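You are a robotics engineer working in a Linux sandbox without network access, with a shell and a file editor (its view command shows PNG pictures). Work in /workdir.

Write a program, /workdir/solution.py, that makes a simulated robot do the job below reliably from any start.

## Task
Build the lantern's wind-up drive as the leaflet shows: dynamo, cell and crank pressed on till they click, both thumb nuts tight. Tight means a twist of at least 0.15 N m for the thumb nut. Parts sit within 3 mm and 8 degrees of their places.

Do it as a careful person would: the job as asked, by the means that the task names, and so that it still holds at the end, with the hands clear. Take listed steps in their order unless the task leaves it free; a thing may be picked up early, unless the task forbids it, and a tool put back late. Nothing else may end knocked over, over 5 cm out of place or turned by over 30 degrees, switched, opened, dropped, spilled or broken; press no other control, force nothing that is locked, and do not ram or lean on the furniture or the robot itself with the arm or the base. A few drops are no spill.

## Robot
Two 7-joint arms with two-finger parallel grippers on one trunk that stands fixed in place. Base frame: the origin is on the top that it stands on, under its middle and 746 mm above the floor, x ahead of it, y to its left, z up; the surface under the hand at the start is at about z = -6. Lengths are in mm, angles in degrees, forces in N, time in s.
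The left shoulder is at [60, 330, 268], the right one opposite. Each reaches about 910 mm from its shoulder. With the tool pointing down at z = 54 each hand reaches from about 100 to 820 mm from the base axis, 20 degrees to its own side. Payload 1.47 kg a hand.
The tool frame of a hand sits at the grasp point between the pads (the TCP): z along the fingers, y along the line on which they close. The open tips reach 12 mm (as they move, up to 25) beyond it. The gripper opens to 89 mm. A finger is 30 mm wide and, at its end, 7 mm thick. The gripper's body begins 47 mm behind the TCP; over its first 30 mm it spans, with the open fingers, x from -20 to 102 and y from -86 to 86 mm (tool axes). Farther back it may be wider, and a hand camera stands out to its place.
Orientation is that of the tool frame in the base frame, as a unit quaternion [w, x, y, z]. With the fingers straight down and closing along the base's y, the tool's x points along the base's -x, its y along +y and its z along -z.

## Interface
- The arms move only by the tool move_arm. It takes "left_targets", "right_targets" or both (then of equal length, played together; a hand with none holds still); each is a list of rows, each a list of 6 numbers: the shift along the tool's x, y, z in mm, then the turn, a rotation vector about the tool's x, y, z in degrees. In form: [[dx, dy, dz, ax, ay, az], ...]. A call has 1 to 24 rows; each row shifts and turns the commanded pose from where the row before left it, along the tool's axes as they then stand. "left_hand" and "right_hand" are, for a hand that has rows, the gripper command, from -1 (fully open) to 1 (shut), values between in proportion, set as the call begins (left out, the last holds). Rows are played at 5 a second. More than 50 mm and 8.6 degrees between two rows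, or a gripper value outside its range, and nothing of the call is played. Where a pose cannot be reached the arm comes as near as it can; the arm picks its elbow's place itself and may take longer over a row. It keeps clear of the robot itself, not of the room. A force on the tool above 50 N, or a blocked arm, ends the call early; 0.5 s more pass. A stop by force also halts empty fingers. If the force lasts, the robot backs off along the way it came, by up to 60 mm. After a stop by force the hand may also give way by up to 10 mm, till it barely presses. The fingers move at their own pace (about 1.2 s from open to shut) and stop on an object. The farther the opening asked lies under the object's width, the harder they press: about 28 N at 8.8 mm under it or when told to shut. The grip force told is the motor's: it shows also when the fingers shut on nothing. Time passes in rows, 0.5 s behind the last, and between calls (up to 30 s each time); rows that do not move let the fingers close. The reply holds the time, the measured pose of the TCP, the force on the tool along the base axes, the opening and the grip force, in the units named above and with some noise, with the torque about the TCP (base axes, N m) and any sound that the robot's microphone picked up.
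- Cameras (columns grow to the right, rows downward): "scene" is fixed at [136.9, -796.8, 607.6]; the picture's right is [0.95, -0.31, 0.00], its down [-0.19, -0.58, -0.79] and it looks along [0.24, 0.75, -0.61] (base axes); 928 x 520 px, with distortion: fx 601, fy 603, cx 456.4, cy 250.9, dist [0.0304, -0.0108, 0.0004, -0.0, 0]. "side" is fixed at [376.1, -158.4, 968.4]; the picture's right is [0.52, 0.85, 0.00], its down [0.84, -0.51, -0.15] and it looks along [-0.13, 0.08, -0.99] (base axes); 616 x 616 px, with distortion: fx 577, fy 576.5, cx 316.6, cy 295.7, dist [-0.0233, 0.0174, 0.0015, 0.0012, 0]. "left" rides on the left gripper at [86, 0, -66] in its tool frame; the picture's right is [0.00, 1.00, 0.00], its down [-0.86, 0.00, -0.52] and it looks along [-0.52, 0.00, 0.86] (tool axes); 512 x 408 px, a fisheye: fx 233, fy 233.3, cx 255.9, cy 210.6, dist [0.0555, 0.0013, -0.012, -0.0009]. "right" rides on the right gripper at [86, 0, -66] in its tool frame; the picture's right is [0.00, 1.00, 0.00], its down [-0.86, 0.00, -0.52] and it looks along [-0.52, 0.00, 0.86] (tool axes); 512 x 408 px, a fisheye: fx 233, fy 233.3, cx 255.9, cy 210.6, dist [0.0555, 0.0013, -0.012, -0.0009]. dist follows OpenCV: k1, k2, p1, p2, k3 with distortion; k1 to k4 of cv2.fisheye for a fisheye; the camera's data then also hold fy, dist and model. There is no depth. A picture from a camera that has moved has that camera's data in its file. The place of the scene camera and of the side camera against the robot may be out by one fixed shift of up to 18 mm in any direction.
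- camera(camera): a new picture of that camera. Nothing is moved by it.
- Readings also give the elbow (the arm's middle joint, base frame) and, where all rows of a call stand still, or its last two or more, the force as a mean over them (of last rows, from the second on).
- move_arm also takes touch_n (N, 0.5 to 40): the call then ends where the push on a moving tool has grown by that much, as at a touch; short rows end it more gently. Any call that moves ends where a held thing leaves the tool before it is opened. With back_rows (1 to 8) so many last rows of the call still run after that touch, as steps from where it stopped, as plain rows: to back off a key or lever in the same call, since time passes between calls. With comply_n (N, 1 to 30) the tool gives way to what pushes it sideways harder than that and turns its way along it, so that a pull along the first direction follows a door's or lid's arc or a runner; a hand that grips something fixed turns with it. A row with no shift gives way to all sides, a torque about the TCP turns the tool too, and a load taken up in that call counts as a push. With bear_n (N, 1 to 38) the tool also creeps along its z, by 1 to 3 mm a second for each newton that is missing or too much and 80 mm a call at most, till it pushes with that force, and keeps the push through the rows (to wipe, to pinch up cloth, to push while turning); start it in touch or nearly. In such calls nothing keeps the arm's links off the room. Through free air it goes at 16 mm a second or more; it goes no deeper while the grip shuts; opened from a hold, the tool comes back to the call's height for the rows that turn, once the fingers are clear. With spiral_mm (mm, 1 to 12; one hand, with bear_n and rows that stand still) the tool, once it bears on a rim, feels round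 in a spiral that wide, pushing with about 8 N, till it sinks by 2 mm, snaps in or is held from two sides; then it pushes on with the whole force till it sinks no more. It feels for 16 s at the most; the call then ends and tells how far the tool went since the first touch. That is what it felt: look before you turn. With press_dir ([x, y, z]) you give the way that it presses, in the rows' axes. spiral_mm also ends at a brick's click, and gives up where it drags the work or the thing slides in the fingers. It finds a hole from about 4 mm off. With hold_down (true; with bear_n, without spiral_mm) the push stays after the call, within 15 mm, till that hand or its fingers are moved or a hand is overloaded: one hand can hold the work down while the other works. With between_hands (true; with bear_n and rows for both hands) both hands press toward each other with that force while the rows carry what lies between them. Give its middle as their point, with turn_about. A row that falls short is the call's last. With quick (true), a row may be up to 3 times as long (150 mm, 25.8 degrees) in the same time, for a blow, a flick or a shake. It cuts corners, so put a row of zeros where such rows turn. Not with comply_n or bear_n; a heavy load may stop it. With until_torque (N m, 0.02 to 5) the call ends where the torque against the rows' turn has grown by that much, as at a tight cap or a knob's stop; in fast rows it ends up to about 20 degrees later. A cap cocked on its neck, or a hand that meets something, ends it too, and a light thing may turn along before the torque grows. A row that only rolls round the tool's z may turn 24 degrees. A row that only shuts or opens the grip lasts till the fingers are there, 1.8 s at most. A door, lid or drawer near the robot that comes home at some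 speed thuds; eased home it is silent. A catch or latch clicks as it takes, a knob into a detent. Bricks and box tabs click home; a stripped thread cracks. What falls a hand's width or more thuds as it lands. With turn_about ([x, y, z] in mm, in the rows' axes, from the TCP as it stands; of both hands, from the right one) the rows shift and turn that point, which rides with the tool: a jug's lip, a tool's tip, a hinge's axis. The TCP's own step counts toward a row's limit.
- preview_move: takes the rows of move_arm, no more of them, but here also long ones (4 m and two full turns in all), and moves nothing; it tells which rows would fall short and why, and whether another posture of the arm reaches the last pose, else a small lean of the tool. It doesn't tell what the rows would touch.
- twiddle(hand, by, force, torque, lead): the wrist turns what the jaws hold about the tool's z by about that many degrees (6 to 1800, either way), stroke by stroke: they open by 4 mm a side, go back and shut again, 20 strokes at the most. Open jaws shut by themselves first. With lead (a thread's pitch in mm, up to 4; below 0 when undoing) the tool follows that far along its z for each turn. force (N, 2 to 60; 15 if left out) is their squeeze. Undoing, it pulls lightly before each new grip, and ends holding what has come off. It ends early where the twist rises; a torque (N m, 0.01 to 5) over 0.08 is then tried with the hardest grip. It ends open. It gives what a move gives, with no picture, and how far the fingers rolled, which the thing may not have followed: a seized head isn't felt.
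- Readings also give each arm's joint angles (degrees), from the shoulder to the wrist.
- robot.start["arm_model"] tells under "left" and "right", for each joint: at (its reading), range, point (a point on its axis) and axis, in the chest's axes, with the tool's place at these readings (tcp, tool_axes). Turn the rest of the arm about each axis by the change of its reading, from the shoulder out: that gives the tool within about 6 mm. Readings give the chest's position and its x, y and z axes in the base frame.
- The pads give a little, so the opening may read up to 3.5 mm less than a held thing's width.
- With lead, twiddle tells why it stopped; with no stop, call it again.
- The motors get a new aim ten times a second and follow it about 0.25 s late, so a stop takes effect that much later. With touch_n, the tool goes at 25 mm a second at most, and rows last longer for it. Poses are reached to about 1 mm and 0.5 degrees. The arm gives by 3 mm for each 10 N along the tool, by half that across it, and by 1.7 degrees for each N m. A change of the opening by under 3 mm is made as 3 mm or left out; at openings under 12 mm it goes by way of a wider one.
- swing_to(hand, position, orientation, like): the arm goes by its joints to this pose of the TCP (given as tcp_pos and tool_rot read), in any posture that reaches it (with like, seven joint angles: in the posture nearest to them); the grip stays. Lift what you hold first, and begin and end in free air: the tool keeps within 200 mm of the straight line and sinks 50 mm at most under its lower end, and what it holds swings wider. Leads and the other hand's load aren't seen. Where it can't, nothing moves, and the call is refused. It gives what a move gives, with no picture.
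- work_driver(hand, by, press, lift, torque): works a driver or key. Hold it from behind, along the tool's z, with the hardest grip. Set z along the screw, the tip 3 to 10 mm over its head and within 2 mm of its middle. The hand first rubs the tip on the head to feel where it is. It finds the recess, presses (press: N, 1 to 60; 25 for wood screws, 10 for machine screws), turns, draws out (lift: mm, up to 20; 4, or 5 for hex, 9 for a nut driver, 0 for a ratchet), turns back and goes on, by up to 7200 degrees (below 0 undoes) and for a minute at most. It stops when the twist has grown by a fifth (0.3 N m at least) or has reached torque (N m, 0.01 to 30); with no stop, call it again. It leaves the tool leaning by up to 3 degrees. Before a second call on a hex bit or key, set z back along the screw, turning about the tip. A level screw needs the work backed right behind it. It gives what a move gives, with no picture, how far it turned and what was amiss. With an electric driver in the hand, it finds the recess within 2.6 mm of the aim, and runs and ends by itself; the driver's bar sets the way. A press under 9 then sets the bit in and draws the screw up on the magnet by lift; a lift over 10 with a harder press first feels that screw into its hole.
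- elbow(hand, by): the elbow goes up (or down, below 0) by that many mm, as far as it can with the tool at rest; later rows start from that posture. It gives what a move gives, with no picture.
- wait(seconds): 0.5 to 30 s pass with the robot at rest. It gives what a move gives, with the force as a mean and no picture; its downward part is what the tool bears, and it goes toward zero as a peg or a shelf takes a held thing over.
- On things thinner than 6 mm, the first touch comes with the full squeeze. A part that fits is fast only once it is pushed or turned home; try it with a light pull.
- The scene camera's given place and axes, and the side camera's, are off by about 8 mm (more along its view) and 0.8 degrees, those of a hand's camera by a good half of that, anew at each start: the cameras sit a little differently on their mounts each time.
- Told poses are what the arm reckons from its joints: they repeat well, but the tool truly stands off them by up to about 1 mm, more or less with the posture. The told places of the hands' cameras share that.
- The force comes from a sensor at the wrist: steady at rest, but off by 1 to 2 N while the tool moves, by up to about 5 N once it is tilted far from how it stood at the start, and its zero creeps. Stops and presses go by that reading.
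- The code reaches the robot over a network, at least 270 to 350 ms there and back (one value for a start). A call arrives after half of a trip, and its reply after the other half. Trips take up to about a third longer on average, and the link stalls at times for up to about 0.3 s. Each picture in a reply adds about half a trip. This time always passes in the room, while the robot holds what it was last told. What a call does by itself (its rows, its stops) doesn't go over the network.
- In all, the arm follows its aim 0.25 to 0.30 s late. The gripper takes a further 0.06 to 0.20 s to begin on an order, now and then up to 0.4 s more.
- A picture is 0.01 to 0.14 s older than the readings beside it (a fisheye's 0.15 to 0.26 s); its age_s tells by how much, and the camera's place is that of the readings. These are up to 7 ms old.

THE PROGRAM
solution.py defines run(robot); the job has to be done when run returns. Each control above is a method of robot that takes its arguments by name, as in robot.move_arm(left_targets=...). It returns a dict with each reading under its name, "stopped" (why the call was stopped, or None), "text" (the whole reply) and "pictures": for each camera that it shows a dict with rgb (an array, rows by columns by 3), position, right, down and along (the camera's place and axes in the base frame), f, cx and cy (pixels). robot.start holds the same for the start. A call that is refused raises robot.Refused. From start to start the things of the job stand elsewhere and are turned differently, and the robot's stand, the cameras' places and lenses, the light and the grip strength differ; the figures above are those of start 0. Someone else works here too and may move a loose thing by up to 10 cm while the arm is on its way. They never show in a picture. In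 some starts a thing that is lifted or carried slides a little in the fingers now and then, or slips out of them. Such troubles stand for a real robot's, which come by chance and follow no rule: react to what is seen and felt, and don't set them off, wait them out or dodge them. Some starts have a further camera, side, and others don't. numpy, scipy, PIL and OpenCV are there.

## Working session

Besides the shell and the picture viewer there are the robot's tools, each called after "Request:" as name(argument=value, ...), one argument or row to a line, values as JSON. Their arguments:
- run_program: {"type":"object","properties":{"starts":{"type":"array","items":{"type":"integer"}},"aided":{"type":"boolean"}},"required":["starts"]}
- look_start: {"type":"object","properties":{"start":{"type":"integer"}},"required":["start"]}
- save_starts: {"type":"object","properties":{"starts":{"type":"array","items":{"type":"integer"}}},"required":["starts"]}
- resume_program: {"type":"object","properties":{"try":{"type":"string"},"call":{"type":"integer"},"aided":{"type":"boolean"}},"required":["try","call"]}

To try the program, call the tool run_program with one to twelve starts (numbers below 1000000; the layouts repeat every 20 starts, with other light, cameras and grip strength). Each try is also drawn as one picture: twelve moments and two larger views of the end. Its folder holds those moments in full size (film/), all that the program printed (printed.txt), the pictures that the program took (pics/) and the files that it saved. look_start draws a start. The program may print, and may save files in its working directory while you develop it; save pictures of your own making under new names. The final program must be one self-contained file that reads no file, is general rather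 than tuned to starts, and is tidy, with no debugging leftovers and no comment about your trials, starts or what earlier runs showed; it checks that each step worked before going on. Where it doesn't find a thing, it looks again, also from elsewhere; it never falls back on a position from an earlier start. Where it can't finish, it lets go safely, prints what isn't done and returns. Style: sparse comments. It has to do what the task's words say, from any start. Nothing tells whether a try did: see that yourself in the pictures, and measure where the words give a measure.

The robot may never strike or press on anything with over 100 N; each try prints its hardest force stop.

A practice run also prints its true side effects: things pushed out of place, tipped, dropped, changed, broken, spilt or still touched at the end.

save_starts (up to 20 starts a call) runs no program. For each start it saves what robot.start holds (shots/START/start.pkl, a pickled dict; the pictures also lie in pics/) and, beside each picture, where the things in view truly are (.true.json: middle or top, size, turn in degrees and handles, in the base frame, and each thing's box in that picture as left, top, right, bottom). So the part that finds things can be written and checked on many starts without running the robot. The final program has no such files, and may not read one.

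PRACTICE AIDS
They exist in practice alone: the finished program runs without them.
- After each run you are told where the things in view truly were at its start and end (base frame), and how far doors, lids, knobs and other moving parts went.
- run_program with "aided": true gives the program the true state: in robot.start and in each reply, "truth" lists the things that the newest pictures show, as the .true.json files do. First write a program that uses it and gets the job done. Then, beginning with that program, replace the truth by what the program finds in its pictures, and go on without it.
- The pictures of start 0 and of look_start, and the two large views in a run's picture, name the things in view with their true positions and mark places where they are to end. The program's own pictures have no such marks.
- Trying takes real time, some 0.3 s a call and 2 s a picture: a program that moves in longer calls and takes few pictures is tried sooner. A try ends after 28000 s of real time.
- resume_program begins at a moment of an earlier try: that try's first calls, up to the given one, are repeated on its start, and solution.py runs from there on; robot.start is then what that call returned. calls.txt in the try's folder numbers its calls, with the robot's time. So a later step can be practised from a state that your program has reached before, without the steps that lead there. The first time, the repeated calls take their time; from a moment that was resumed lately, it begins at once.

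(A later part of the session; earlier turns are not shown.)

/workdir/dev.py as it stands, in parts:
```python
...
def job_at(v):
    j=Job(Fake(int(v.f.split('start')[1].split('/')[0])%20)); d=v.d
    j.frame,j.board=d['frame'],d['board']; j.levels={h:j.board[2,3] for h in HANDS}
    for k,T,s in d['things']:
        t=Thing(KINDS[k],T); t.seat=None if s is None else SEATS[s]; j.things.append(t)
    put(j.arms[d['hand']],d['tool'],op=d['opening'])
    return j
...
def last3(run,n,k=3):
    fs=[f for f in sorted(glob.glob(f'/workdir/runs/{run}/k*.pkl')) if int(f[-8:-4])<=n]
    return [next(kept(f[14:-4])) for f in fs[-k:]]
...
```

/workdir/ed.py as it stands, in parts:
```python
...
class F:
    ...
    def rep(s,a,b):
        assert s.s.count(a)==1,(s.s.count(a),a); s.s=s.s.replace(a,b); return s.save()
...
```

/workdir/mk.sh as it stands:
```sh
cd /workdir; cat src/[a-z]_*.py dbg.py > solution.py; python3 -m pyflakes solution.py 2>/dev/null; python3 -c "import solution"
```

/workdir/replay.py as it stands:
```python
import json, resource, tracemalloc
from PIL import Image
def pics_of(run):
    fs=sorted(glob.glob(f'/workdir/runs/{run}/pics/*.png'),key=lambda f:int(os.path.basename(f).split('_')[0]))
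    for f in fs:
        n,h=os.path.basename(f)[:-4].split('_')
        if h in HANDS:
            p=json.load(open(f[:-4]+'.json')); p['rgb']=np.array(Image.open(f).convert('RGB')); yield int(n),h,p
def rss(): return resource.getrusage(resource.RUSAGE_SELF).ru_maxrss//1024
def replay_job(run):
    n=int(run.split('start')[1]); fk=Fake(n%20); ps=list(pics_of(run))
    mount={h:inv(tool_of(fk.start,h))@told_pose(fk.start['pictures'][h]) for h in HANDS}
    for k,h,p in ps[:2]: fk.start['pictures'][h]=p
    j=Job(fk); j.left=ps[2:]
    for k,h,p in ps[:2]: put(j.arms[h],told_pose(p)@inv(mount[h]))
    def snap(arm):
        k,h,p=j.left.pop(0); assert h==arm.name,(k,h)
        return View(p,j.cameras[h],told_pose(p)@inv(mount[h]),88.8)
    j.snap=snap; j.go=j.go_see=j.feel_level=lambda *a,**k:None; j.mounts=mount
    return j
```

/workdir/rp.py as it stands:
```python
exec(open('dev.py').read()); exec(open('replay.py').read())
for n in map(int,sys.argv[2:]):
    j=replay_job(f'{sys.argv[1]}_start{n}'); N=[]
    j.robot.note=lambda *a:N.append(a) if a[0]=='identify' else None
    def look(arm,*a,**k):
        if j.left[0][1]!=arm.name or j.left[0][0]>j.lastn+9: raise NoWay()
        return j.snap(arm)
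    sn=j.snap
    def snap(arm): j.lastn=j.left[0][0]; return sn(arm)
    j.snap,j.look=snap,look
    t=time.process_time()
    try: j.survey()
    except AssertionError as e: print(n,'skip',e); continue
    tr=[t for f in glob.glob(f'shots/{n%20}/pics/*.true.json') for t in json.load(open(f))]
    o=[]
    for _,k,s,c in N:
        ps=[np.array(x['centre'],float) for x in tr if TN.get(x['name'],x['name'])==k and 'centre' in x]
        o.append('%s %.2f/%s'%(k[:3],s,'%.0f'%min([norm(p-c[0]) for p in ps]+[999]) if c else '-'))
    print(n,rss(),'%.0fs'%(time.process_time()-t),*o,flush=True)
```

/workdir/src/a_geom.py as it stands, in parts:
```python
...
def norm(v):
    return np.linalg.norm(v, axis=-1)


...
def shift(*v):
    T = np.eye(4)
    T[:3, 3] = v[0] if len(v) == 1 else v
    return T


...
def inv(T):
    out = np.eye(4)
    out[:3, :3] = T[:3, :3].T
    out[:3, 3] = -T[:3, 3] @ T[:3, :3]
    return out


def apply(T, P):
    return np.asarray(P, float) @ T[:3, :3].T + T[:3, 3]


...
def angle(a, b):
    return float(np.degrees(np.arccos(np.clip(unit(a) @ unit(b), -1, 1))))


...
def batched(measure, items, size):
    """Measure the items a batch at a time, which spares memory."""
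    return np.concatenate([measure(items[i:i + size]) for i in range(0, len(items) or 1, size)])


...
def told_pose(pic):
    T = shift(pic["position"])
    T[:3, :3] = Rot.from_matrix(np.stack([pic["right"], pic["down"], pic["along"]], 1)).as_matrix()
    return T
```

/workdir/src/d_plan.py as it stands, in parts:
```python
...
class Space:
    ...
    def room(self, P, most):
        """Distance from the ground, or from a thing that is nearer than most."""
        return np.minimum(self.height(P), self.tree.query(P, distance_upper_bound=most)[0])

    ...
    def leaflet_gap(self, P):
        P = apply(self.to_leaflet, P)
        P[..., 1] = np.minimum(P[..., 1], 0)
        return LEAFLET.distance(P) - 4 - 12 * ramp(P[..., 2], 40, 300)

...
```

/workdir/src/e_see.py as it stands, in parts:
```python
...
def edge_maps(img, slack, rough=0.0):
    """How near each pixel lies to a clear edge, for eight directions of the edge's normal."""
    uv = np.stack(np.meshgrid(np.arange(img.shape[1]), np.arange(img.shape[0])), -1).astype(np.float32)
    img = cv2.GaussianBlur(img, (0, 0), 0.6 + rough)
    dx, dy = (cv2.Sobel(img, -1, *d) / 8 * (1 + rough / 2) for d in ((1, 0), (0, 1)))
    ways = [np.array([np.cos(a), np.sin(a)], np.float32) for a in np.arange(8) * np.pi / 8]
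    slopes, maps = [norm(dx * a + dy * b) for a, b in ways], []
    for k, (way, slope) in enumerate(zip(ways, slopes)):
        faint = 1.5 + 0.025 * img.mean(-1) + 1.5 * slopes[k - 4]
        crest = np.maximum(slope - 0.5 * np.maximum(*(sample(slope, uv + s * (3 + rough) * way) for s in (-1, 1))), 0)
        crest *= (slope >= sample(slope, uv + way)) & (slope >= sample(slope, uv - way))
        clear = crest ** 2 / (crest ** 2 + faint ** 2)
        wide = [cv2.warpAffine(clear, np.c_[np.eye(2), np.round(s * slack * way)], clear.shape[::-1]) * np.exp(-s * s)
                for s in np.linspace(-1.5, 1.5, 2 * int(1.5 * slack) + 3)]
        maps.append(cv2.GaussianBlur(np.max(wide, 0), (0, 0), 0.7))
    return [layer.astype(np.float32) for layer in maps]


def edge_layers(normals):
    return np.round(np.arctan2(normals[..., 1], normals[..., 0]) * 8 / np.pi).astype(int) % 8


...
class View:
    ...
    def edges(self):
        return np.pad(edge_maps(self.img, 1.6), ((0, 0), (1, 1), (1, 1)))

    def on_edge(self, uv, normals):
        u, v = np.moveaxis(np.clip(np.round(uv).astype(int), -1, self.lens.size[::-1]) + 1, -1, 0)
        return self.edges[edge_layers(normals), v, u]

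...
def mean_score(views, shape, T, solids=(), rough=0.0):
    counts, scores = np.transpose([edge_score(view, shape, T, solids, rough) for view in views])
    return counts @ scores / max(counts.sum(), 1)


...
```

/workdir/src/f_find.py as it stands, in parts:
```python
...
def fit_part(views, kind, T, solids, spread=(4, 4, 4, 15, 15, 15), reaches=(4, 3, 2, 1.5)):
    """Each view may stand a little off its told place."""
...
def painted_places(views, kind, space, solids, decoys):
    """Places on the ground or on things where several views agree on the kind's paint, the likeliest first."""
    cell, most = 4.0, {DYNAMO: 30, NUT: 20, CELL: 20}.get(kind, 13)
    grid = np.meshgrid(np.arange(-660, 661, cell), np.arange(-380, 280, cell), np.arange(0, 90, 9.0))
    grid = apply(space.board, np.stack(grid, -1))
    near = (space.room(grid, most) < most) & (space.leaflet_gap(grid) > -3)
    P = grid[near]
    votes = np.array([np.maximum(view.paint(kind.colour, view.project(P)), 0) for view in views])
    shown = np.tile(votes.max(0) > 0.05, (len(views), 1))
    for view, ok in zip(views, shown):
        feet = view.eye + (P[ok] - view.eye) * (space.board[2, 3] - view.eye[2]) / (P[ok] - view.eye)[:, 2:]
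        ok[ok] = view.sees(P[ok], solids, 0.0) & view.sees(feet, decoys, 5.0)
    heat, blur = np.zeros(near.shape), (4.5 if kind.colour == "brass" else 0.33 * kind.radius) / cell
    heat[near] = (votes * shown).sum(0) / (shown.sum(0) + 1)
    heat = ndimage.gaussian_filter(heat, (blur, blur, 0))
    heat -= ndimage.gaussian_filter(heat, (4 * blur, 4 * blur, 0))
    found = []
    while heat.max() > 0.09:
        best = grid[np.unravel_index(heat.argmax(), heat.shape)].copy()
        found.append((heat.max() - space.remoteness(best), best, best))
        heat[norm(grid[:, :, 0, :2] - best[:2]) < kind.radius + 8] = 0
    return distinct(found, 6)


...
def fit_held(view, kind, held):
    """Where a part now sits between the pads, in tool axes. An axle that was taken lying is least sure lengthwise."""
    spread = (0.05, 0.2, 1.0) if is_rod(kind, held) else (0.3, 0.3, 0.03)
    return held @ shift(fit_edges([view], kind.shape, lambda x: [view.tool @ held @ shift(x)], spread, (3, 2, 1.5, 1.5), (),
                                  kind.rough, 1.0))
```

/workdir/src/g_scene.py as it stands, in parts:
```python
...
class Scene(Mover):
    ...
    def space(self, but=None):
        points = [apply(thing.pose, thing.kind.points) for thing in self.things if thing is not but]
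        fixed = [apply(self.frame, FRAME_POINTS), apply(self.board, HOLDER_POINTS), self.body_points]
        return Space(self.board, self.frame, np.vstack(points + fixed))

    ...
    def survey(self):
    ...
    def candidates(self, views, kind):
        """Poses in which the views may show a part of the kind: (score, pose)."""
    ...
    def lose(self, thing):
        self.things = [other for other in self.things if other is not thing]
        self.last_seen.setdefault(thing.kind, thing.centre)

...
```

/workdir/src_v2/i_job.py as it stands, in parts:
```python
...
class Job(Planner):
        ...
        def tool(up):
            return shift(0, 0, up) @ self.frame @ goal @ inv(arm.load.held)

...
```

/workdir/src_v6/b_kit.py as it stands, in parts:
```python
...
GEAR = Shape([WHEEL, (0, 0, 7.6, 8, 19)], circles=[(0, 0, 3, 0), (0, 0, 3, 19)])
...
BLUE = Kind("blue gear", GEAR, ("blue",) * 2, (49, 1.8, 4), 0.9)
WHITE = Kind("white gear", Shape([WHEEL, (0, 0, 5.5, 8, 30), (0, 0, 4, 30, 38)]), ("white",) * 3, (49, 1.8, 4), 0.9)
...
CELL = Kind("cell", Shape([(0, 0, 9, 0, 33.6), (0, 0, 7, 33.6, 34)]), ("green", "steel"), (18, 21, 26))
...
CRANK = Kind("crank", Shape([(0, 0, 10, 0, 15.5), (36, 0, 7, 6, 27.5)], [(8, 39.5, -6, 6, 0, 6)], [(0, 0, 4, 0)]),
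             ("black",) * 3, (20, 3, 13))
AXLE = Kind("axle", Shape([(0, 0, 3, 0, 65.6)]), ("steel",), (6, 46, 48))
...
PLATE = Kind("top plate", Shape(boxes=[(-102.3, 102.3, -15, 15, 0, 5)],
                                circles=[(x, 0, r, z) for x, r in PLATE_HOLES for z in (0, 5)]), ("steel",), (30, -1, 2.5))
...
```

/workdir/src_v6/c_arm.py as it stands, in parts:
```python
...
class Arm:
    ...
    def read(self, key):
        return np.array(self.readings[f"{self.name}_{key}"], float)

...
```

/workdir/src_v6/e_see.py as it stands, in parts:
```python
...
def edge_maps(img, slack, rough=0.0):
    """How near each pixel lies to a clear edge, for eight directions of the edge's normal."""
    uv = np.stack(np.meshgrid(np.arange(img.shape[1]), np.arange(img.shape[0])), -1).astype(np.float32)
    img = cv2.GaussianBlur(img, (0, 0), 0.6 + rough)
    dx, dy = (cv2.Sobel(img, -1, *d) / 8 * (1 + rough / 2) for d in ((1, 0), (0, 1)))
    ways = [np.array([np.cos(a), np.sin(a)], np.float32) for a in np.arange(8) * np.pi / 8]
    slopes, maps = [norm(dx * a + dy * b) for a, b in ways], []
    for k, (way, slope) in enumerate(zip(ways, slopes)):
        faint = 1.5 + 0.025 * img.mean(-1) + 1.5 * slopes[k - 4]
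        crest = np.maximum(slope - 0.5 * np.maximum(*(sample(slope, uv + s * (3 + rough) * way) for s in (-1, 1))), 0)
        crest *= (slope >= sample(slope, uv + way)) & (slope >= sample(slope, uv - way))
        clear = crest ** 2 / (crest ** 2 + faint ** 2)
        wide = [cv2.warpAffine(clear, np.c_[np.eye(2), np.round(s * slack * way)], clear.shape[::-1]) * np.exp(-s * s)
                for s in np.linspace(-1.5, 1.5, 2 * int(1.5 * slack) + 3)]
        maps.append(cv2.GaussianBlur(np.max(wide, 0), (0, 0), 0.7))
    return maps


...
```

```bash
cd /workdir && sed -i "s/for t in json.load(open(f))\]/for t in json.load(open(f))['things']]/" rp.py; (timeout 560 python3 rp.py 021 404 405 406 407 408 409 > /tmp/o1 2>&1 & timeout 560 python3 rp.py 021 410 411 412 413 414 415 > /tmp/o2 2>&1; wait); tail -n 8 /tmp/o1 /tmp/o2
```

```text
==> /tmp/o1 <==
404 322 46s yel 0.75/3 blu 0.82/4 whi 0.73/4 cel 0.52/4 thu 0.67/3 thu 0.80/4 dyn 0.18/5 cra 0.51/4
405 347 65s yel 0.65/3 blu 0.78/2 whi 0.85/3 cel 0.52/2 thu 0.68/3 thu 0.77/2 dyn 0.18/3 cra 0.42/3
406 347 46s yel 0.71/4 blu 1.01/4 whi 0.67/1 cel 0.58/2 thu 0.70/3 thu 0.81/1 dyn 0.22/4 cra 0.45/4
407 347 57s yel 0.37/2 blu 0.87/3 whi 0.64/2 cel 0.54/2 thu 0.54/2 thu 0.51/2 dyn 0.13/65 cra 0.30/2
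408 347 44s yel 0.84/7 blu 0.96/6 whi 0.88/6 cel 0.63/6 thu 0.62/5 thu 0.52/5 dyn 0.28/6 cra 0.50/4
409 347 41s yel 0.85/2 blu 0.95/1 whi 0.69/2 cel 0.62/2 thu 0.67/3 thu 0.85/3 dyn 0.30/2 cra 0.52/3

==> /tmp/o2 <==
410 331 54s yel 0.34/1 blu 0.94/1 whi 0.82/1 cel 0.60/2 thu 0.86/1 thu 0.60/1 dyn 0.30/1 cra 0.52/1
411 331 44s yel 0.67/4 blu 0.94/4 whi 0.82/3 cel 0.76/4 thu 0.79/4 thu 0.80/4 dyn 0.34/4 cra 0.45/3
412 331 42s yel 0.68/2 blu 0.86/2 whi 0.74/1 cel 0.63/1 thu 0.80/1 thu 0.70/1 dyn 0.26/0 cra 0.49/1
413 331 49s yel 0.73/4 blu 0.96/3 whi 0.70/6 cel 0.59/5 thu 0.77/3 thu 0.63/6 dyn 0.26/5 cra 0.43/4
414 338 46s yel 0.73/1 blu 0.88/2 whi 0.62/2 cel 0.59/2 thu 0.76/2 thu 0.55/2 dyn 0.17/1 cra 0.38/2
415 338 45s yel 0.63/2 blu 0.95/2 whi 0.63/3 cel 0.59/4 thu 0.76/2 thu 0.56/2 dyn 0.23/4 cra 0.45/3
```

```bash
cd /workdir && python3 - <<'EOF'
from ed import F
e=F('e_see.py')
e.rep('''        return np.pad(edge_maps(self.img, 1.6), ((0, 0), (1, 1), (1, 1)))''','''        return np.pad(np.float16(edge_maps(self.img, 1.6)), ((0, 0), (1, 1), (1, 1)))''')
e.rep('''        return self.edges[edge_layers(normals), v, u]''','''        return self.edges[edge_layers(normals), v, u].astype(float)''')
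e.rep('''    return [layer.astype(np.float32) for layer in maps]''','''    return maps''')
e.rep('''cv2.GaussianBlur(np.max(wide, 0), (0, 0), 0.7)''','''cv2.GaussianBlur(np.float32(wide).max(0), (0, 0), 0.7)''')
f=F('f_find.py')
f.rep('''    near = (space.room(grid, most) < most) & (space.leaflet_gap(grid) > -3)
''','''    near = batched(lambda rows: (space.room(rows, most) < most) & (space.leaflet_gap(rows) > -3), grid, 5)
''')
EOF
sed -i 's/ps=list(pics_of(run))/ps=list(itertools.islice(pics_of(run),24))/' replay.py
timeout 250 python3 rp.py 021 404 408 > /tmp/o1 2>&1 &
cat > /tmp/s.py <<'EOF'
exec(open('dev.py').read()); exec(open('replay.py').read())
j=replay_job('021_start413'); j.robot.note=lambda *a:None; j.identify=lambda v:None; j.survey()
P={n:(h,p) for n,h,p in pics_of('021_start413') if n in (414,418,421,434,494,718)}
V={n:View(p,j.cameras[h],told_pose(p)@inv(j.mounts[h]),49 if n>430 else 58) for n,(h,p) in P.items()}
for n in (434,718):
    v=V[n]; c=apply(v.tool,[0,0,18]); best=max(((mean_score([v],GEAR,T,rough=.9),T) for T in (fit_part([v],BLUE,shift(c+dx*v.tool[:3,0]+dz*Z),(),(2,2,2,3,3,3)) for dx in range(-12,13,4) for dz in range(-12,5,4))),key=lambda f:f[0])
    held=inv(v.tool)@best[1]; print(n,best[0],angle(best[1][:3,2],Z),angle(v.tool[:3,2],-Z),held[:3,3])
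    if n==434: w=V[494]; print('494',mean_score([w],GEAR,w.tool@fit_held(w,BLUE,held),rough=.9))
EOF
timeout 250 python3 - < /tmp/s.py; wait; cat /tmp/o1; cat idset.py
```

```text
434 0.5999615771952007 0.8331480565188181 19.829600408654464 [11.64 -0.73 25.94]
494 0.19350760638701522
718 0.6631903266187922 0.6474092273977858 29.8986303000014 [12.65 -0.2  24.58]
404 224 47s yel 0.75/3 blu 0.82/4 whi 0.73/4 cel 0.52/4 thu 0.67/3 thu 0.80/4 dyn 0.18/5 cra 0.51/4
408 228 46s yel 0.84/7 blu 0.96/6 whi 0.88/6 cel 0.63/6 thu 0.62/5 thu 0.52/5 dyn 0.28/6 cra 0.50/4
exec(open('steel.py').read())
def searches(pats=('013_*','016_*')):
  for r in sorted(sum((glob.glob('/workdir/runs/'+p) for p in pats),[])):
    L=open(glob.glob(r+'/**/log.txt',recursive=True)[0]).read()
    for m in list(re.finditer(r'@(\d+) identify axle',L))[:2 if '013' in r else 14]:
        vs=last3(r[14:],int(m.group(1))); j=job_at(vs[-1])
        tr={tuple(x['centre']) for v in vs for x in v.d['truth'] or [] if x['name']=='axle' and 'centre' in x}
        tr=[np.array(p,float) for p in tr]
        j.things=[t for t in j.things if t.kind is not AXLE or t.seat or abs(apply(inv(j.board),t.centre)[1]+140)<3 or any(norm(t.centre-p)<4 for p in tr)]
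        tr=[p for p in tr if all(norm(t.centre-p)>8 for t in j.things if t.kind is AXLE)]
        yield vs,j,tr
```

```bash
cd /workdir && (sh mk.sh && timeout 400 python3 dry.py 0 1 0.0 | tail -3 > /tmp/o1 2>&1) & cd /workdir; cat > /tmp/s.py <<'EOF'
exec(open('dev.py').read()); exec(open('replay.py').read())
L=open('runs/019_start317/log.txt').read()
ms=[int(m.group(1)) for m in re.finditer(r'@(\d+) identify cell',L)][:7]
for n in ms[1:5]:
    vs=[v for v in last3('019_start317',n,9) if 'search' in v.d['by']]; j=job_at(vs[-1]); j.things=[t for t in j.things if t.kind is not CELL]
    print(n,len(vs),[(round(float(s),2),apply(T,CELL.middle).round()) for s,T in j.candidates(vs,CELL)],rss())
for kind in (AXLE,PLATE,CRANK,WHITE):
    gone=[t for t in j.things if t.kind is kind][-1]; j.lose(gone); t=time.process_time()
    print(kind.name,[(round(float(s),2),int(norm(apply(T,kind.middle)-gone.centre))) for s,T in j.candidates(vs,kind)],rss(),round(time.process_time()-t))
EOF
timeout 560 python3 - < /tmp/s.py; wait; cat /tmp/o1
```

```text
261 3 [] 172
270 6 [(0.13, array([196., 519.,   9.]))] 186
279 9 [(0.3, array([188., 534.,   4.])), (0.32, array([189., 532.,   5.]))] 204
293 9 [(0.44, array([188., 534.,   4.]))] 206
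axle [(0.24, 494), (0.24, 497), (0.23, 493), (0.59, 0), (0.64, 0), (0.24, 497), (-0.06, 231), (0.07, 57), (-0.04, 435)] 261 14
top plate [(0.64, 0), (0.53, 0), (0.01, 340), (-0.0, 63), (0.53, 0), (-0.04, 283), (0.64, 0), (-0.37, 95), (0.18, 21), (0.64, 0), (-0.06, 106), (-0.13, 177)] 261 41
crank [(0.43, 2), (-0.03, 929), (-0.12, 927), (-0.34, 934)] 261 44
white gear [(0.75, 0), (0.13, 244), (0.1, 193), (0.16, 280), (0.17, 148)] 261 19
done
12 67
```

```bash
cd /workdir && sh final.sh | head -4 && cp solution.py final_v7.py; ps aux --sort=-rss | head -4 | cut -c1-150
```

```text
unused: ['_', 'run']
undefined: []
lines 2205 longest 128
17:# ---------------------------------------------------------------- geometry
USER       PID %CPU %MEM    VSZ   RSS TTY      STAT START   TIME COMMAND
root         1  0.5  0.3  67244 14628 ?        S<Ll Jan03   6:01 /process_api --firecracker-init --addr 0.0.0.0:2024 --max-ws-buffer-size 32768 --bloc
agent    14922  0.0  0.1   7112  4184 ?        R    15:46   0:00 ps aux --sort=-rss
```

Request:
run_program(
  starts=[416,417,418,419,420,421,422,423,424,425,428,433],
)

```text
start 416: the program ran to its end; ended at 1552 s after 657 calls; force stops 0; side effects: none; picture: runs/022_start416/film.png
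truly, at the start (base frame, mm): axle middle [247.0, 245.0, 37.0], turned -92.0 degrees; axle middle [245.0, 200.0, 37.0], turned -92.0 degrees; axle middle [244.0, 155.0, 37.0], turned -92.0 degrees; yellow gear middle [450.0, 295.0, 11.0], turned 25.0 degrees; blue gear middle [374.0, 305.0, 10.0], turned -169.0 degrees; white gear middle [409.0, -251.0, 20.0], turned 4.0 degrees; top plate middle [239.0, 5.0, 19.0], turned -92.0 degrees; dynamo middle [181.0, 7.0, 20.0], turned 24.0 degrees; storage cell middle [469.0, -44.0, 13.0], turned 145.0 degrees; thumb nut middle [196.0, -244.0, 1.0], turned -89.0 degrees; thumb nut middle [188.0, -172.0, 10.0], turned -29.0 degrees; lantern crank middle [456.0, -120.0, 13.0], turned 94.0 degrees; lantern drive frame middle [380.0, 26.0, 43.0], turned -92.0 degrees; leaflet middle [609.0, 19.0, 137.0], turned -92.0 degrees; project board middle [445.0, 24.0, 10.0], turned -92.0 degrees
truly, at the end (base frame, mm): axle middle [378.0, -15.0, 43.0], turned -144.0 degrees; axle middle [380.0, 18.0, 43.0], turned -139.0 degrees; axle middle [382.0, 50.0, 43.0], turned -64.0 degrees; yellow gear middle [382.0, 50.0, 44.0], turned 9.0 degrees; blue gear middle [380.0, 18.0, 54.0], turned -171.0 degrees; white gear middle [378.0, -15.0, 73.0], turned 1.0 degrees; top plate middle [381.0, 28.0, 69.0], turned -94.0 degrees; dynamo middle [384.0, 82.0, 27.0], turned -25.0 degrees; storage cell middle [350.0, 89.0, 28.0], turned 131.0 degrees; thumb nut middle [375.0, -62.0, 77.0], turned -84.0 degrees; thumb nut middle [386.0, 117.0, 77.0], turned -26.0 degrees; lantern crank middle [377.0, -32.0, 99.0], turned -93.0 degrees
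Done: the drive is built, its three press fits have clicked and both nuts are tight.

start 417: the program ran to its end; ended at 1535 s after 638 calls; force stops 0; side effects: none; picture: runs/022_start417/film.png
truly, at the start (base frame, mm): axle middle [196.0, 219.0, 37.0], turned -88.0 degrees; axle middle [197.0, 174.0, 37.0], turned -88.0 degrees; axle middle [198.0, 129.0, 37.0], turned -88.0 degrees; yellow gear middle [306.0, 243.0, 13.0], turned -138.0 degrees; blue gear middle [464.0, 270.0, 13.0], turned 54.0 degrees; white gear middle [321.0, -193.0, 23.0], turned 90.0 degrees; top plate middle [202.0, -21.0, 18.0], turned -88.0 degrees; dynamo middle [130.0, -65.0, 15.0], turned -96.0 degrees; storage cell middle [157.0, -13.0, 13.0], turned -111.0 degrees; thumb nut middle [449.0, -241.0, 9.0], turned -45.0 degrees; thumb nut middle [209.0, -251.0, 9.0], turned 76.0 degrees; lantern crank middle [365.0, -265.0, 8.0], turned -9.0 degrees; leaflet middle [570.0, 14.0, 136.0], turned -88.0 degrees; project board middle [407.0, 10.0, 9.0], turned -88.0 degrees; lantern drive frame middle [342.0, 8.0, 42.0], turned -88.0 degrees
truly, at the end (base frame, mm): axle middle [342.0, -35.0, 43.0], turned -90.0 degrees; axle middle [341.0, -2.0, 43.0], turned -118.0 degrees; axle middle [341.0, 30.0, 43.0], turned -43.0 degrees; yellow gear middle [341.0, 30.0, 43.0], turned -137.0 degrees; blue gear middle [341.0, -2.0, 53.0], turned 10.0 degrees; white gear middle [342.0, -36.0, 73.0], turned 91.0 degrees; top plate middle [341.0, 8.0, 68.0], turned -89.0 degrees; dynamo middle [341.0, 63.0, 26.0], turned -176.0 degrees; storage cell middle [307.0, 67.0, 27.0], turned 93.0 degrees; thumb nut middle [342.0, -82.0, 76.0], turned -37.0 degrees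; thumb nut middle [340.0, 98.0, 76.0], turned 113.0 degrees; lantern crank middle [342.0, -53.0, 98.0], turned -89.0 degrees
Done: the drive is built, its three press fits have clicked and both nuts are tight.

start 418: the program ran to its end; ended at 1665 s after 700 calls; force stops 0; side effects: none; picture: runs/022_start418/film.png
truly, at the start (base frame, mm): axle middle [163.0, 125.0, 41.0], turned -84.0 degrees; axle middle [168.0, 81.0, 41.0], turned -84.0 degrees; axle middle [173.0, 36.0, 41.0], turned -84.0 degrees; yellow gear middle [311.0, 98.0, 17.0], turned 95.0 degrees; blue gear middle [399.0, 213.0, 14.0], turned 123.0 degrees; white gear middle [413.0, -299.0, 27.0], turned 57.0 degrees; top plate middle [189.0, -113.0, 22.0], turned -84.0 degrees; dynamo middle [316.0, 162.0, 24.0], turned -180.0 degrees; storage cell middle [139.0, -180.0, 17.0], turned -142.0 degrees; thumb nut middle [428.0, -73.0, 13.0], turned -80.0 degrees; thumb nut middle [495.0, -324.0, 9.0], turned -57.0 degrees; lantern crank middle [208.0, -328.0, 16.0], turned -51.0 degrees; leaflet middle [553.0, -48.0, 140.0], turned -84.0 degrees; project board middle [390.0, -66.0, 13.0], turned -84.0 degrees; lantern drive frame middle [326.0, -73.0, 46.0], turned -84.0 degrees
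truly, at the end (base frame, mm): axle middle [325.0, -118.0, 47.0], turned -57.0 degrees; axle middle [323.0, -86.0, 47.0], turned -117.0 degrees; axle middle [321.0, -53.0, 47.0], turned -131.0 degrees; yellow gear middle [321.0, -53.0, 47.0], turned 83.0 degrees; blue gear middle [323.0, -86.0, 57.0], turned 112.0 degrees; white gear middle [325.0, -119.0, 77.0], turned 62.0 degrees; top plate middle [323.0, -76.0, 72.0], turned -87.0 degrees; dynamo middle [319.0, -21.0, 30.0], turned 153.0 degrees; storage cell middle [285.0, -18.0, 31.0], turned -22.0 degrees; thumb nut middle [328.0, -166.0, 80.0], turned -67.0 degrees; thumb nut middle [318.0, 14.0, 80.0], turned -96.0 degrees; lantern crank middle [325.0, -136.0, 102.0], turned -90.0 degrees
Trying again: the top plate slipped out
Done: the drive is built, its three press fits have clicked and both nuts are tight.

start 419: the program ran to its end; ended at 1539 s after 663 calls; force stops 0; side effects: none; picture: runs/022_start419/film.png
truly, at the start (base frame, mm): axle middle [260.0, 123.0, 35.0], turned -91.0 degrees; axle middle [259.0, 78.0, 35.0], turned -91.0 degrees; axle middle [258.0, 33.0, 35.0], turned -91.0 degrees; yellow gear middle [403.0, 55.0, 12.0], turned 9.0 degrees; blue gear middle [405.0, 178.0, 9.0], turned 98.0 degrees; white gear middle [456.0, -266.0, 21.0], turned 48.0 degrees; top plate middle [255.0, -117.0, 17.0], turned -91.0 degrees; dynamo middle [334.0, 194.0, 7.0], turned -4.0 degrees; storage cell middle [212.0, 59.0, 11.0], turned 155.0 degrees; thumb nut middle [485.0, -133.0, 8.0], turned -39.0 degrees; thumb nut middle [441.0, -368.0, 5.0], turned -7.0 degrees; lantern crank middle [322.0, -318.0, 11.0], turned 26.0 degrees; lantern drive frame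 middle [396.0, -95.0, 41.0], turned -91.0 degrees; leaflet middle [625.0, -99.0, 135.0], turned -91.0 degrees; project board middle [461.0, -96.0, 8.0], turned -91.0 degrees
truly, at the end (base frame, mm): axle middle [395.0, -139.0, 41.0], turned -99.0 degrees; axle middle [395.0, -106.0, 41.0], turned -106.0 degrees; axle middle [396.0, -74.0, 41.0], turned -89.0 degrees; yellow gear middle [397.0, -73.0, 42.0], turned 21.0 degrees; blue gear middle [396.0, -106.0, 52.0], turned 95.0 degrees; white gear middle [394.0, -139.0, 71.0], turned 46.0 degrees; top plate middle [396.0, -96.0, 67.0], turned -92.0 degrees; dynamo middle [397.0, -41.0, 25.0], turned 67.0 degrees; storage cell middle [363.0, -35.0, 26.0], turned 24.0 degrees; thumb nut middle [393.0, -186.0, 75.0], turned -31.0 degrees; thumb nut middle [398.0, -6.0, 75.0], turned 90.0 degrees; lantern crank middle [394.0, -157.0, 97.0], turned -91.0 degrees
Done: the drive is built, its three press fits have clicked and both nuts are tight.

start 420: the program ran to its end; ended at 1834 s after 841 calls; force stops 0; side effects: none; picture: runs/022_start420/film.png
truly, at the start (base frame, mm): axle middle [239.0, 56.0, 41.0], turned -87.0 degrees; axle middle [241.0, 11.0, 41.0], turned -87.0 degrees; axle middle [244.0, -34.0, 41.0], turned -87.0 degrees; yellow gear middle [392.0, 126.0, 14.0], turned 164.0 degrees; blue gear middle [446.0, 26.0, 17.0], turned 113.0 degrees; white gear middle [215.0, -392.0, 27.0], turned -54.0 degrees; top plate middle [253.0, -184.0, 22.0], turned -87.0 degrees; dynamo middle [486.0, -87.0, 24.0], turned -31.0 degrees; storage cell middle [292.0, 125.0, 7.0], turned 121.0 degrees; thumb nut middle [282.0, -36.0, 13.0], turned -101.0 degrees; thumb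 nut middle [207.0, -330.0, 13.0], turned 15.0 degrees; lantern crank middle [474.0, -366.0, 16.0], turned -168.0 degrees; lantern drive frame middle [391.0, -150.0, 46.0], turned -87.0 degrees; project board middle [456.0, -146.0, 13.0], turned -87.0 degrees; leaflet middle [619.0, -137.0, 140.0], turned -87.0 degrees
truly, at the end (base frame, mm): axle middle [389.0, -193.0, 47.0], turned -146.0 degrees; axle middle [387.0, -160.0, 47.0], turned -118.0 degrees; axle middle [384.0, -128.0, 47.0], turned -40.0 degrees; yellow gear middle [384.0, -128.0, 47.0], turned 173.0 degrees; blue gear middle [387.0, -160.0, 57.0], turned 132.0 degrees; white gear middle [389.0, -193.0, 77.0], turned -95.0 degrees; top plate middle [385.0, -149.0, 72.0], turned -85.0 degrees; dynamo middle [381.0, -95.0, 30.0], turned -102.0 degrees; storage cell middle [346.0, -93.0, 31.0], turned 50.0 degrees; thumb nut middle [394.0, -240.0, 80.0], turned 44.0 degrees; thumb nut middle [377.0, -61.0, 80.0], turned 73.0 degrees; lantern crank middle [391.0, -210.0, 102.0], turned -85.0 degrees
Done: the drive is built, its three press fits have clicked and both nuts are tight.

start 421: the program ran to its end; ended at 1587 s after 668 calls; force stops 0; side effects: none; picture: runs/022_start421/film.png
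truly, at the start (base frame, mm): axle middle [160.0, 158.0, 36.0], turned -86.0 degrees; axle middle [164.0, 113.0, 36.0], turned -86.0 degrees; axle middle [167.0, 68.0, 36.0], turned -86.0 degrees; yellow gear middle [283.0, 229.0, 8.0], turned -76.0 degrees; blue gear middle [341.0, 154.0, 12.0], turned 62.0 degrees; white gear middle [400.0, -274.0, 22.0], turned -158.0 degrees; top plate middle [179.0, -81.0, 17.0], turned -86.0 degrees; dynamo middle [163.0, 226.0, 10.0], turned 70.0 degrees; storage cell middle [124.0, 17.0, 12.0], turned -87.0 degrees; thumb nut middle [336.0, -279.0, 8.0], turned -8.0 degrees; thumb nut middle [492.0, -289.0, 8.0], turned 92.0 degrees; lantern crank middle [295.0, -193.0, 11.0], turned -126.0 degrees; leaflet middle [544.0, -28.0, 135.0], turned -86.0 degrees; lantern drive frame middle [316.0, -46.0, 41.0], turned -86.0 degrees; project board middle [381.0, -41.0, 8.0], turned -86.0 degrees
truly, at the end (base frame, mm): axle middle [314.0, -87.0, 42.0], turned -120.0 degrees; axle middle [314.0, -54.0, 42.0], turned -121.0 degrees; axle middle [313.0, -22.0, 42.0], turned -59.0 degrees; yellow gear middle [313.0, -22.0, 42.0], turned -75.0 degrees; blue gear middle [314.0, -54.0, 52.0], turned -13.0 degrees; white gear middle [314.0, -87.0, 71.0], turned 173.0 degrees; top plate middle [313.0, -43.0, 67.0], turned -89.0 degrees; dynamo middle [313.0, 11.0, 25.0], turned 56.0 degrees; storage cell middle [279.0, 15.0, 26.0], turned -23.0 degrees; thumb nut middle [312.0, 46.0, 75.0], turned 31.0 degrees; thumb nut middle [315.0, -134.0, 75.0], turned 145.0 degrees; lantern crank middle [315.0, -104.0, 97.0], turned -89.0 degrees
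Done: the drive is built, its three press fits have clicked and both nuts are tight.

start 422: the program ran to its end; ended at 1692 s after 721 calls; force stops 0; side effects: none; picture: runs/022_start422/film.png
truly, at the start (base frame, mm): axle middle [205.0, 247.0, 34.0], turned -96.0 degrees; axle middle [200.0, 202.0, 34.0], turned -96.0 degrees; axle middle [196.0, 158.0, 34.0], turned -96.0 degrees; yellow gear middle [278.0, 256.0, 11.0], turned 60.0 degrees; blue gear middle [441.0, 287.0, 7.0], turned -68.0 degrees; white gear middle [291.0, -182.0, 20.0], turned 165.0 degrees; top plate middle [181.0, 8.0, 16.0], turned -96.0 degrees; dynamo middle [209.0, 306.0, 12.0], turned 179.0 degrees; storage cell middle [403.0, -79.0, 10.0], turned 24.0 degrees; thumb nut middle [407.0, 7.0, 7.0], turned -79.0 degrees; thumb nut middle [399.0, -262.0, 4.0], turned 166.0 degrees; lantern crank middle [112.0, -35.0, 7.0], turned -157.0 degrees; leaflet middle [550.0, -4.0, 134.0], turned -96.0 degrees; project board middle [387.0, 13.0, 7.0], turned -96.0 degrees; lantern drive frame middle [323.0, 19.0, 40.0], turned -96.0 degrees
truly, at the end (base frame, mm): axle middle [316.0, -26.0, 40.0], turned -157.0 degrees; axle middle [320.0, 7.0, 40.0], turned -116.0 degrees; axle middle [325.0, 39.0, 40.0], turned -57.0 degrees; yellow gear middle [324.0, 39.0, 41.0], turned 37.0 degrees; blue gear middle [320.0, 6.0, 51.0], turned -62.0 degrees; white gear middle [316.0, -27.0, 70.0], turned 173.0 degrees; top plate middle [322.0, 16.0, 66.0], turned -98.0 degrees; dynamo middle [329.0, 71.0, 24.0], turned 66.0 degrees; storage cell middle [296.0, 81.0, 25.0], turned -2.0 degrees; thumb nut middle [310.0, -73.0, 74.0], turned -67.0 degrees; thumb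 nut middle [334.0, 106.0, 74.0], turned 149.0 degrees; lantern crank middle [313.0, -44.0, 96.0], turned -98.0 degrees
Trying again: the cell is not where it was
Done: the drive is built, its three press fits have clicked and both nuts are tight.

start 423: the program ran to its end; ended at 1759 s after 751 calls; force stops 0; side effects: none; picture: runs/022_start423/film.png
truly, at the start (base frame, mm): axle middle [233.0, 134.0, 34.0], turned -92.0 degrees; axle middle [231.0, 89.0, 34.0], turned -92.0 degrees; axle middle [229.0, 44.0, 34.0], turned -92.0 degrees; yellow gear middle [341.0, 153.0, 11.0], turned 132.0 degrees; blue gear middle [248.0, 198.0, 6.0], turned 180.0 degrees; white gear middle [491.0, -348.0, 20.0], turned -168.0 degrees; top plate middle [222.0, -106.0, 16.0], turned -92.0 degrees; dynamo middle [178.0, -80.0, 17.0], turned -154.0 degrees; storage cell middle [421.0, 195.0, 1.0], turned 29.0 degrees; thumb nut middle [220.0, -315.0, 7.0], turned 126.0 degrees; thumb nut middle [267.0, 28.0, 7.0], turned -9.0 degrees; lantern crank middle [328.0, -319.0, 10.0], turned 154.0 degrees; lantern drive frame middle [363.0, -87.0, 39.0], turned -92.0 degrees; project board middle [428.0, -90.0, 7.0], turned -92.0 degrees; leaflet middle [592.0, -97.0, 134.0], turned -92.0 degrees
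truly, at the end (base frame, mm): axle middle [359.0, -126.0, 40.0], turned -154.0 degrees; axle middle [361.0, -94.0, 40.0], turned -37.0 degrees; axle middle [363.0, -61.0, 40.0], turned -65.0 degrees; yellow gear middle [363.0, -61.0, 40.0], turned 145.0 degrees; blue gear middle [361.0, -93.0, 50.0], turned 175.0 degrees; white gear middle [359.0, -127.0, 70.0], turned -156.0 degrees; top plate middle [362.0, -84.0, 65.0], turned -93.0 degrees; dynamo middle [365.0, -29.0, 23.0], turned 96.0 degrees; storage cell middle [332.0, -22.0, 24.0], turned -29.0 degrees; thumb nut middle [357.0, -174.0, 73.0], turned 116.0 degrees; thumb nut middle [367.0, 6.0, 73.0], turned -80.0 degrees; lantern crank middle [358.0, -145.0, 95.0], turned -93.0 degrees
Trying again: the cell slipped out
Done: the drive is built, its three press fits have clicked and both nuts are tight.

start 424: the program ran to its end; ended at 1425 s after 599 calls; force stops 0; side effects: none; picture: runs/022_start424/film.png
truly, at the start (base frame, mm): axle middle [221.0, 181.0, 33.0], turned -86.0 degrees; axle middle [224.0, 136.0, 33.0], turned -86.0 degrees; axle middle [227.0, 91.0, 33.0], turned -86.0 degrees; yellow gear middle [449.0, 141.0, 9.0], turned -13.0 degrees; blue gear middle [237.0, 253.0, 0.0], turned 9.0 degrees; white gear middle [260.0, -232.0, 19.0], turned -28.0 degrees; top plate middle [238.0, -59.0, 14.0], turned -86.0 degrees; dynamo middle [153.0, 104.0, 11.0], turned 36.0 degrees; storage cell middle [178.0, 36.0, 9.0], turned 93.0 degrees; thumb nut middle [314.0, -310.0, -4.0], turned -122.0 degrees; thumb nut middle [464.0, -121.0, 5.0], turned 40.0 degrees; lantern crank middle [456.0, -296.0, 1.0], turned 18.0 degrees; lantern drive frame middle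 [376.0, -24.0, 38.0], turned -86.0 degrees; leaflet middle [604.0, -8.0, 133.0], turned -86.0 degrees; project board middle [441.0, -20.0, 5.0], turned -86.0 degrees
truly, at the end (base frame, mm): axle middle [376.0, -71.0, 39.0], turned -146.0 degrees; axle middle [374.0, -38.0, 39.0], turned -129.0 degrees; axle middle [373.0, -6.0, 39.0], turned -45.0 degrees; yellow gear middle [372.0, -6.0, 39.0], turned 65.0 degrees; blue gear middle [374.0, -38.0, 49.0], turned -2.0 degrees; white gear middle [376.0, -71.0, 69.0], turned -115.0 degrees; top plate middle [374.0, -28.0, 64.0], turned -87.0 degrees; dynamo middle [371.0, 27.0, 22.0], turned 105.0 degrees; storage cell middle [336.0, 30.0, 23.0], turned -41.0 degrees; thumb nut middle [369.0, 62.0, 72.0], turned -126.0 degrees; thumb nut middle [378.0, -118.0, 72.0], turned 19.0 degrees; lantern crank middle [378.0, -88.0, 95.0], turned -86.0 degrees
Done: the drive is built, its three press fits have clicked and both nuts are tight.

start 425: the program ran to its end; ended at 1650 s after 707 calls; force stops 0; side effects: none; picture: runs/022_start425/film.png
truly, at the start (base frame, mm): axle middle [234.0, 104.0, 42.0], turned -93.0 degrees; axle middle [231.0, 59.0, 42.0], turned -93.0 degrees; axle middle [229.0, 14.0, 42.0], turned -93.0 degrees; yellow gear middle [364.0, 94.0, 18.0], turned 74.0 degrees; blue gear middle [236.0, 168.0, 14.0], turned -35.0 degrees; white gear middle [420.0, -278.0, 28.0], turned 13.0 degrees; top plate middle [220.0, -136.0, 23.0], turned -93.0 degrees; dynamo middle [191.0, 63.0, 25.0], turned -177.0 degrees; storage cell middle [360.0, 170.0, 8.0], turned 76.0 degrees; thumb nut middle [167.0, -110.0, 14.0], turned 49.0 degrees; thumb nut middle [254.0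, -394.0, 5.0], turned -113.0 degrees; lantern crank middle [334.0, -268.0, 17.0], turned -80.0 degrees; leaflet middle [590.0, -131.0, 141.0], turned -93.0 degrees; lantern drive frame middle [362.0, -119.0, 47.0], turned -93.0 degrees; project board middle [426.0, -122.0, 14.0], turned -93.0 degrees
truly, at the end (base frame, mm): axle middle [363.0, -160.0, 48.0], turned -134.0 degrees; axle middle [364.0, -128.0, 48.0], turned -138.0 degrees; axle middle [366.0, -95.0, 48.0], turned -38.0 degrees; yellow gear middle [366.0, -96.0, 48.0], turned 26.0 degrees; blue gear middle [364.0, -128.0, 58.0], turned -38.0 degrees; white gear middle [362.0, -161.0, 77.0], turned -5.0 degrees; top plate middle [364.0, -117.0, 73.0], turned -93.0 degrees; dynamo middle [368.0, -63.0, 31.0], turned -104.0 degrees; storage cell middle [334.0, -56.0, 32.0], turned -59.0 degrees; thumb nut middle [369.0, -28.0, 81.0], turned 129.0 degrees; thumb nut middle [360.0, -208.0, 81.0], turned 122.0 degrees; lantern crank middle [362.0, -178.0, 103.0], turned -92.0 degrees
Trying again: something is in the way at the thumb nut
Done: the drive is built, its three press fits have clicked and both nuts are tight.

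start 428: the program ran to its end; ended at 1628 s after 688 calls; force stops 0; side effects: none; picture: runs/022_start428/film.png
truly, at the start (base frame, mm): axle middle [274.0, 240.0, 33.0], turned -94.0 degrees; axle middle [271.0, 195.0, 33.0], turned -94.0 degrees; axle middle [267.0, 150.0, 33.0], turned -94.0 degrees; yellow gear middle [475.0, 277.0, 8.0], turned -161.0 degrees; blue gear middle [486.0, -18.0, 10.0], turned 95.0 degrees; white gear middle [469.0, -209.0, 19.0], turned 57.0 degrees; top plate middle [257.0, 1.0, 15.0], turned -94.0 degrees; dynamo middle [415.0, 290.0, 11.0], turned -86.0 degrees; storage cell middle [317.0, 98.0, 9.0], turned 66.0 degrees; thumb nut middle [301.0, -37.0, 6.0], turned 16.0 degrees; thumb nut middle [219.0, 50.0, 6.0], turned -15.0 degrees; lantern crank middle [337.0, -148.0, 9.0], turned 37.0 degrees; leaflet middle [626.0, 0.0, 133.0], turned -94.0 degrees; lantern drive frame middle [398.0, 16.0, 38.0], turned -94.0 degrees; project board middle [463.0, 11.0, 6.0], turned -94.0 degrees
truly, at the end (base frame, mm): axle middle [393.0, -26.0, 39.0], turned -95.0 degrees; axle middle [396.0, 7.0, 39.0], turned -139.0 degrees; axle middle [399.0, 39.0, 39.0], turned -65.0 degrees; yellow gear middle [399.0, 39.0, 39.0], turned -180.0 degrees; blue gear middle [396.0, 7.0, 49.0], turned 165.0 degrees; white gear middle [393.0, -26.0, 69.0], turned 7.0 degrees; top plate middle [397.0, 17.0, 64.0], turned -95.0 degrees; dynamo middle [402.0, 72.0, 22.0], turned -105.0 degrees; storage cell middle [369.0, 80.0, 23.0], turned 19.0 degrees; thumb nut middle [405.0, 106.0, 72.0], turned -22.0 degrees; thumb nut middle [389.0, -73.0, 72.0], turned 4.0 degrees; lantern crank middle [392.0, -44.0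, 95.0], turned -96.0 degrees
Trying again: the crank slipped out
Trying again: the crank slipped out
Done: the drive is built, its three press fits have clicked and both nuts are tight.

start 433: the program ran to its end; ended at 1859 s after 761 calls; force stops 0; side effects: none; picture: runs/022_start433/film.png
truly, at the start (base frame, mm): axle middle [191.0, 310.0, 39.0], turned -84.0 degrees; axle middle [196.0, 265.0, 39.0], turned -84.0 degrees; axle middle [201.0, 220.0, 39.0], turned -84.0 degrees; yellow gear middle [414.0, 328.0, 15.0], turned 39.0 degrees; blue gear middle [233.0, 337.0, 15.0], turned 85.0 degrees; white gear middle [373.0, -157.0, 23.0], turned -2.0 degrees; top plate middle [218.0, 71.0, 20.0], turned -84.0 degrees; dynamo middle [170.0, 51.0, 22.0], turned -29.0 degrees; storage cell middle [450.0, 112.0, 15.0], turned 103.0 degrees; thumb nut middle [164.0, 109.0, 11.0], turned -144.0 degrees; thumb nut middle [459.0, -55.0, 11.0], turned -1.0 degrees; lantern crank middle [468.0, -177.0, 5.0], turned -11.0 degrees; lantern drive frame middle [354.0, 111.0, 44.0], turned -84.0 degrees; leaflet middle [581.0, 136.0, 138.0], turned -84.0 degrees; project board middle [419.0, 118.0, 11.0], turned -84.0 degrees
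truly, at the end (base frame, mm): axle middle [355.0, 99.0, 45.0], turned -131.0 degrees; axle middle [352.0, 132.0, 45.0], turned -41.0 degrees; yellow gear middle [352.0, 131.0, 45.0], turned -3.0 degrees; blue gear middle [354.0, 99.0, 55.0], turned 14.0 degrees; white gear middle [357.0, 67.0, 75.0], turned 0.0 degrees; top plate middle [354.0, 109.0, 70.0], turned -86.0 degrees; dynamo middle [350.0, 164.0, 28.0], turned 51.0 degrees; storage cell middle [316.0, 167.0, 29.0], turned -146.0 degrees; thumb nut middle [360.0, 19.0, 78.0], turned -136.0 degrees; thumb nut middle [347.0, 199.0, 78.0], turned -17.0 degrees; lantern crank middle [358.0, 50.0, 100.0], turned -86.0 degrees
Trying again: the cell slipped out
Trying again: the thumb nut slipped out
Trying again: the thumb nut slipped out
Done: the drive is built, its three press fits have clicked and both nuts are tight.
```

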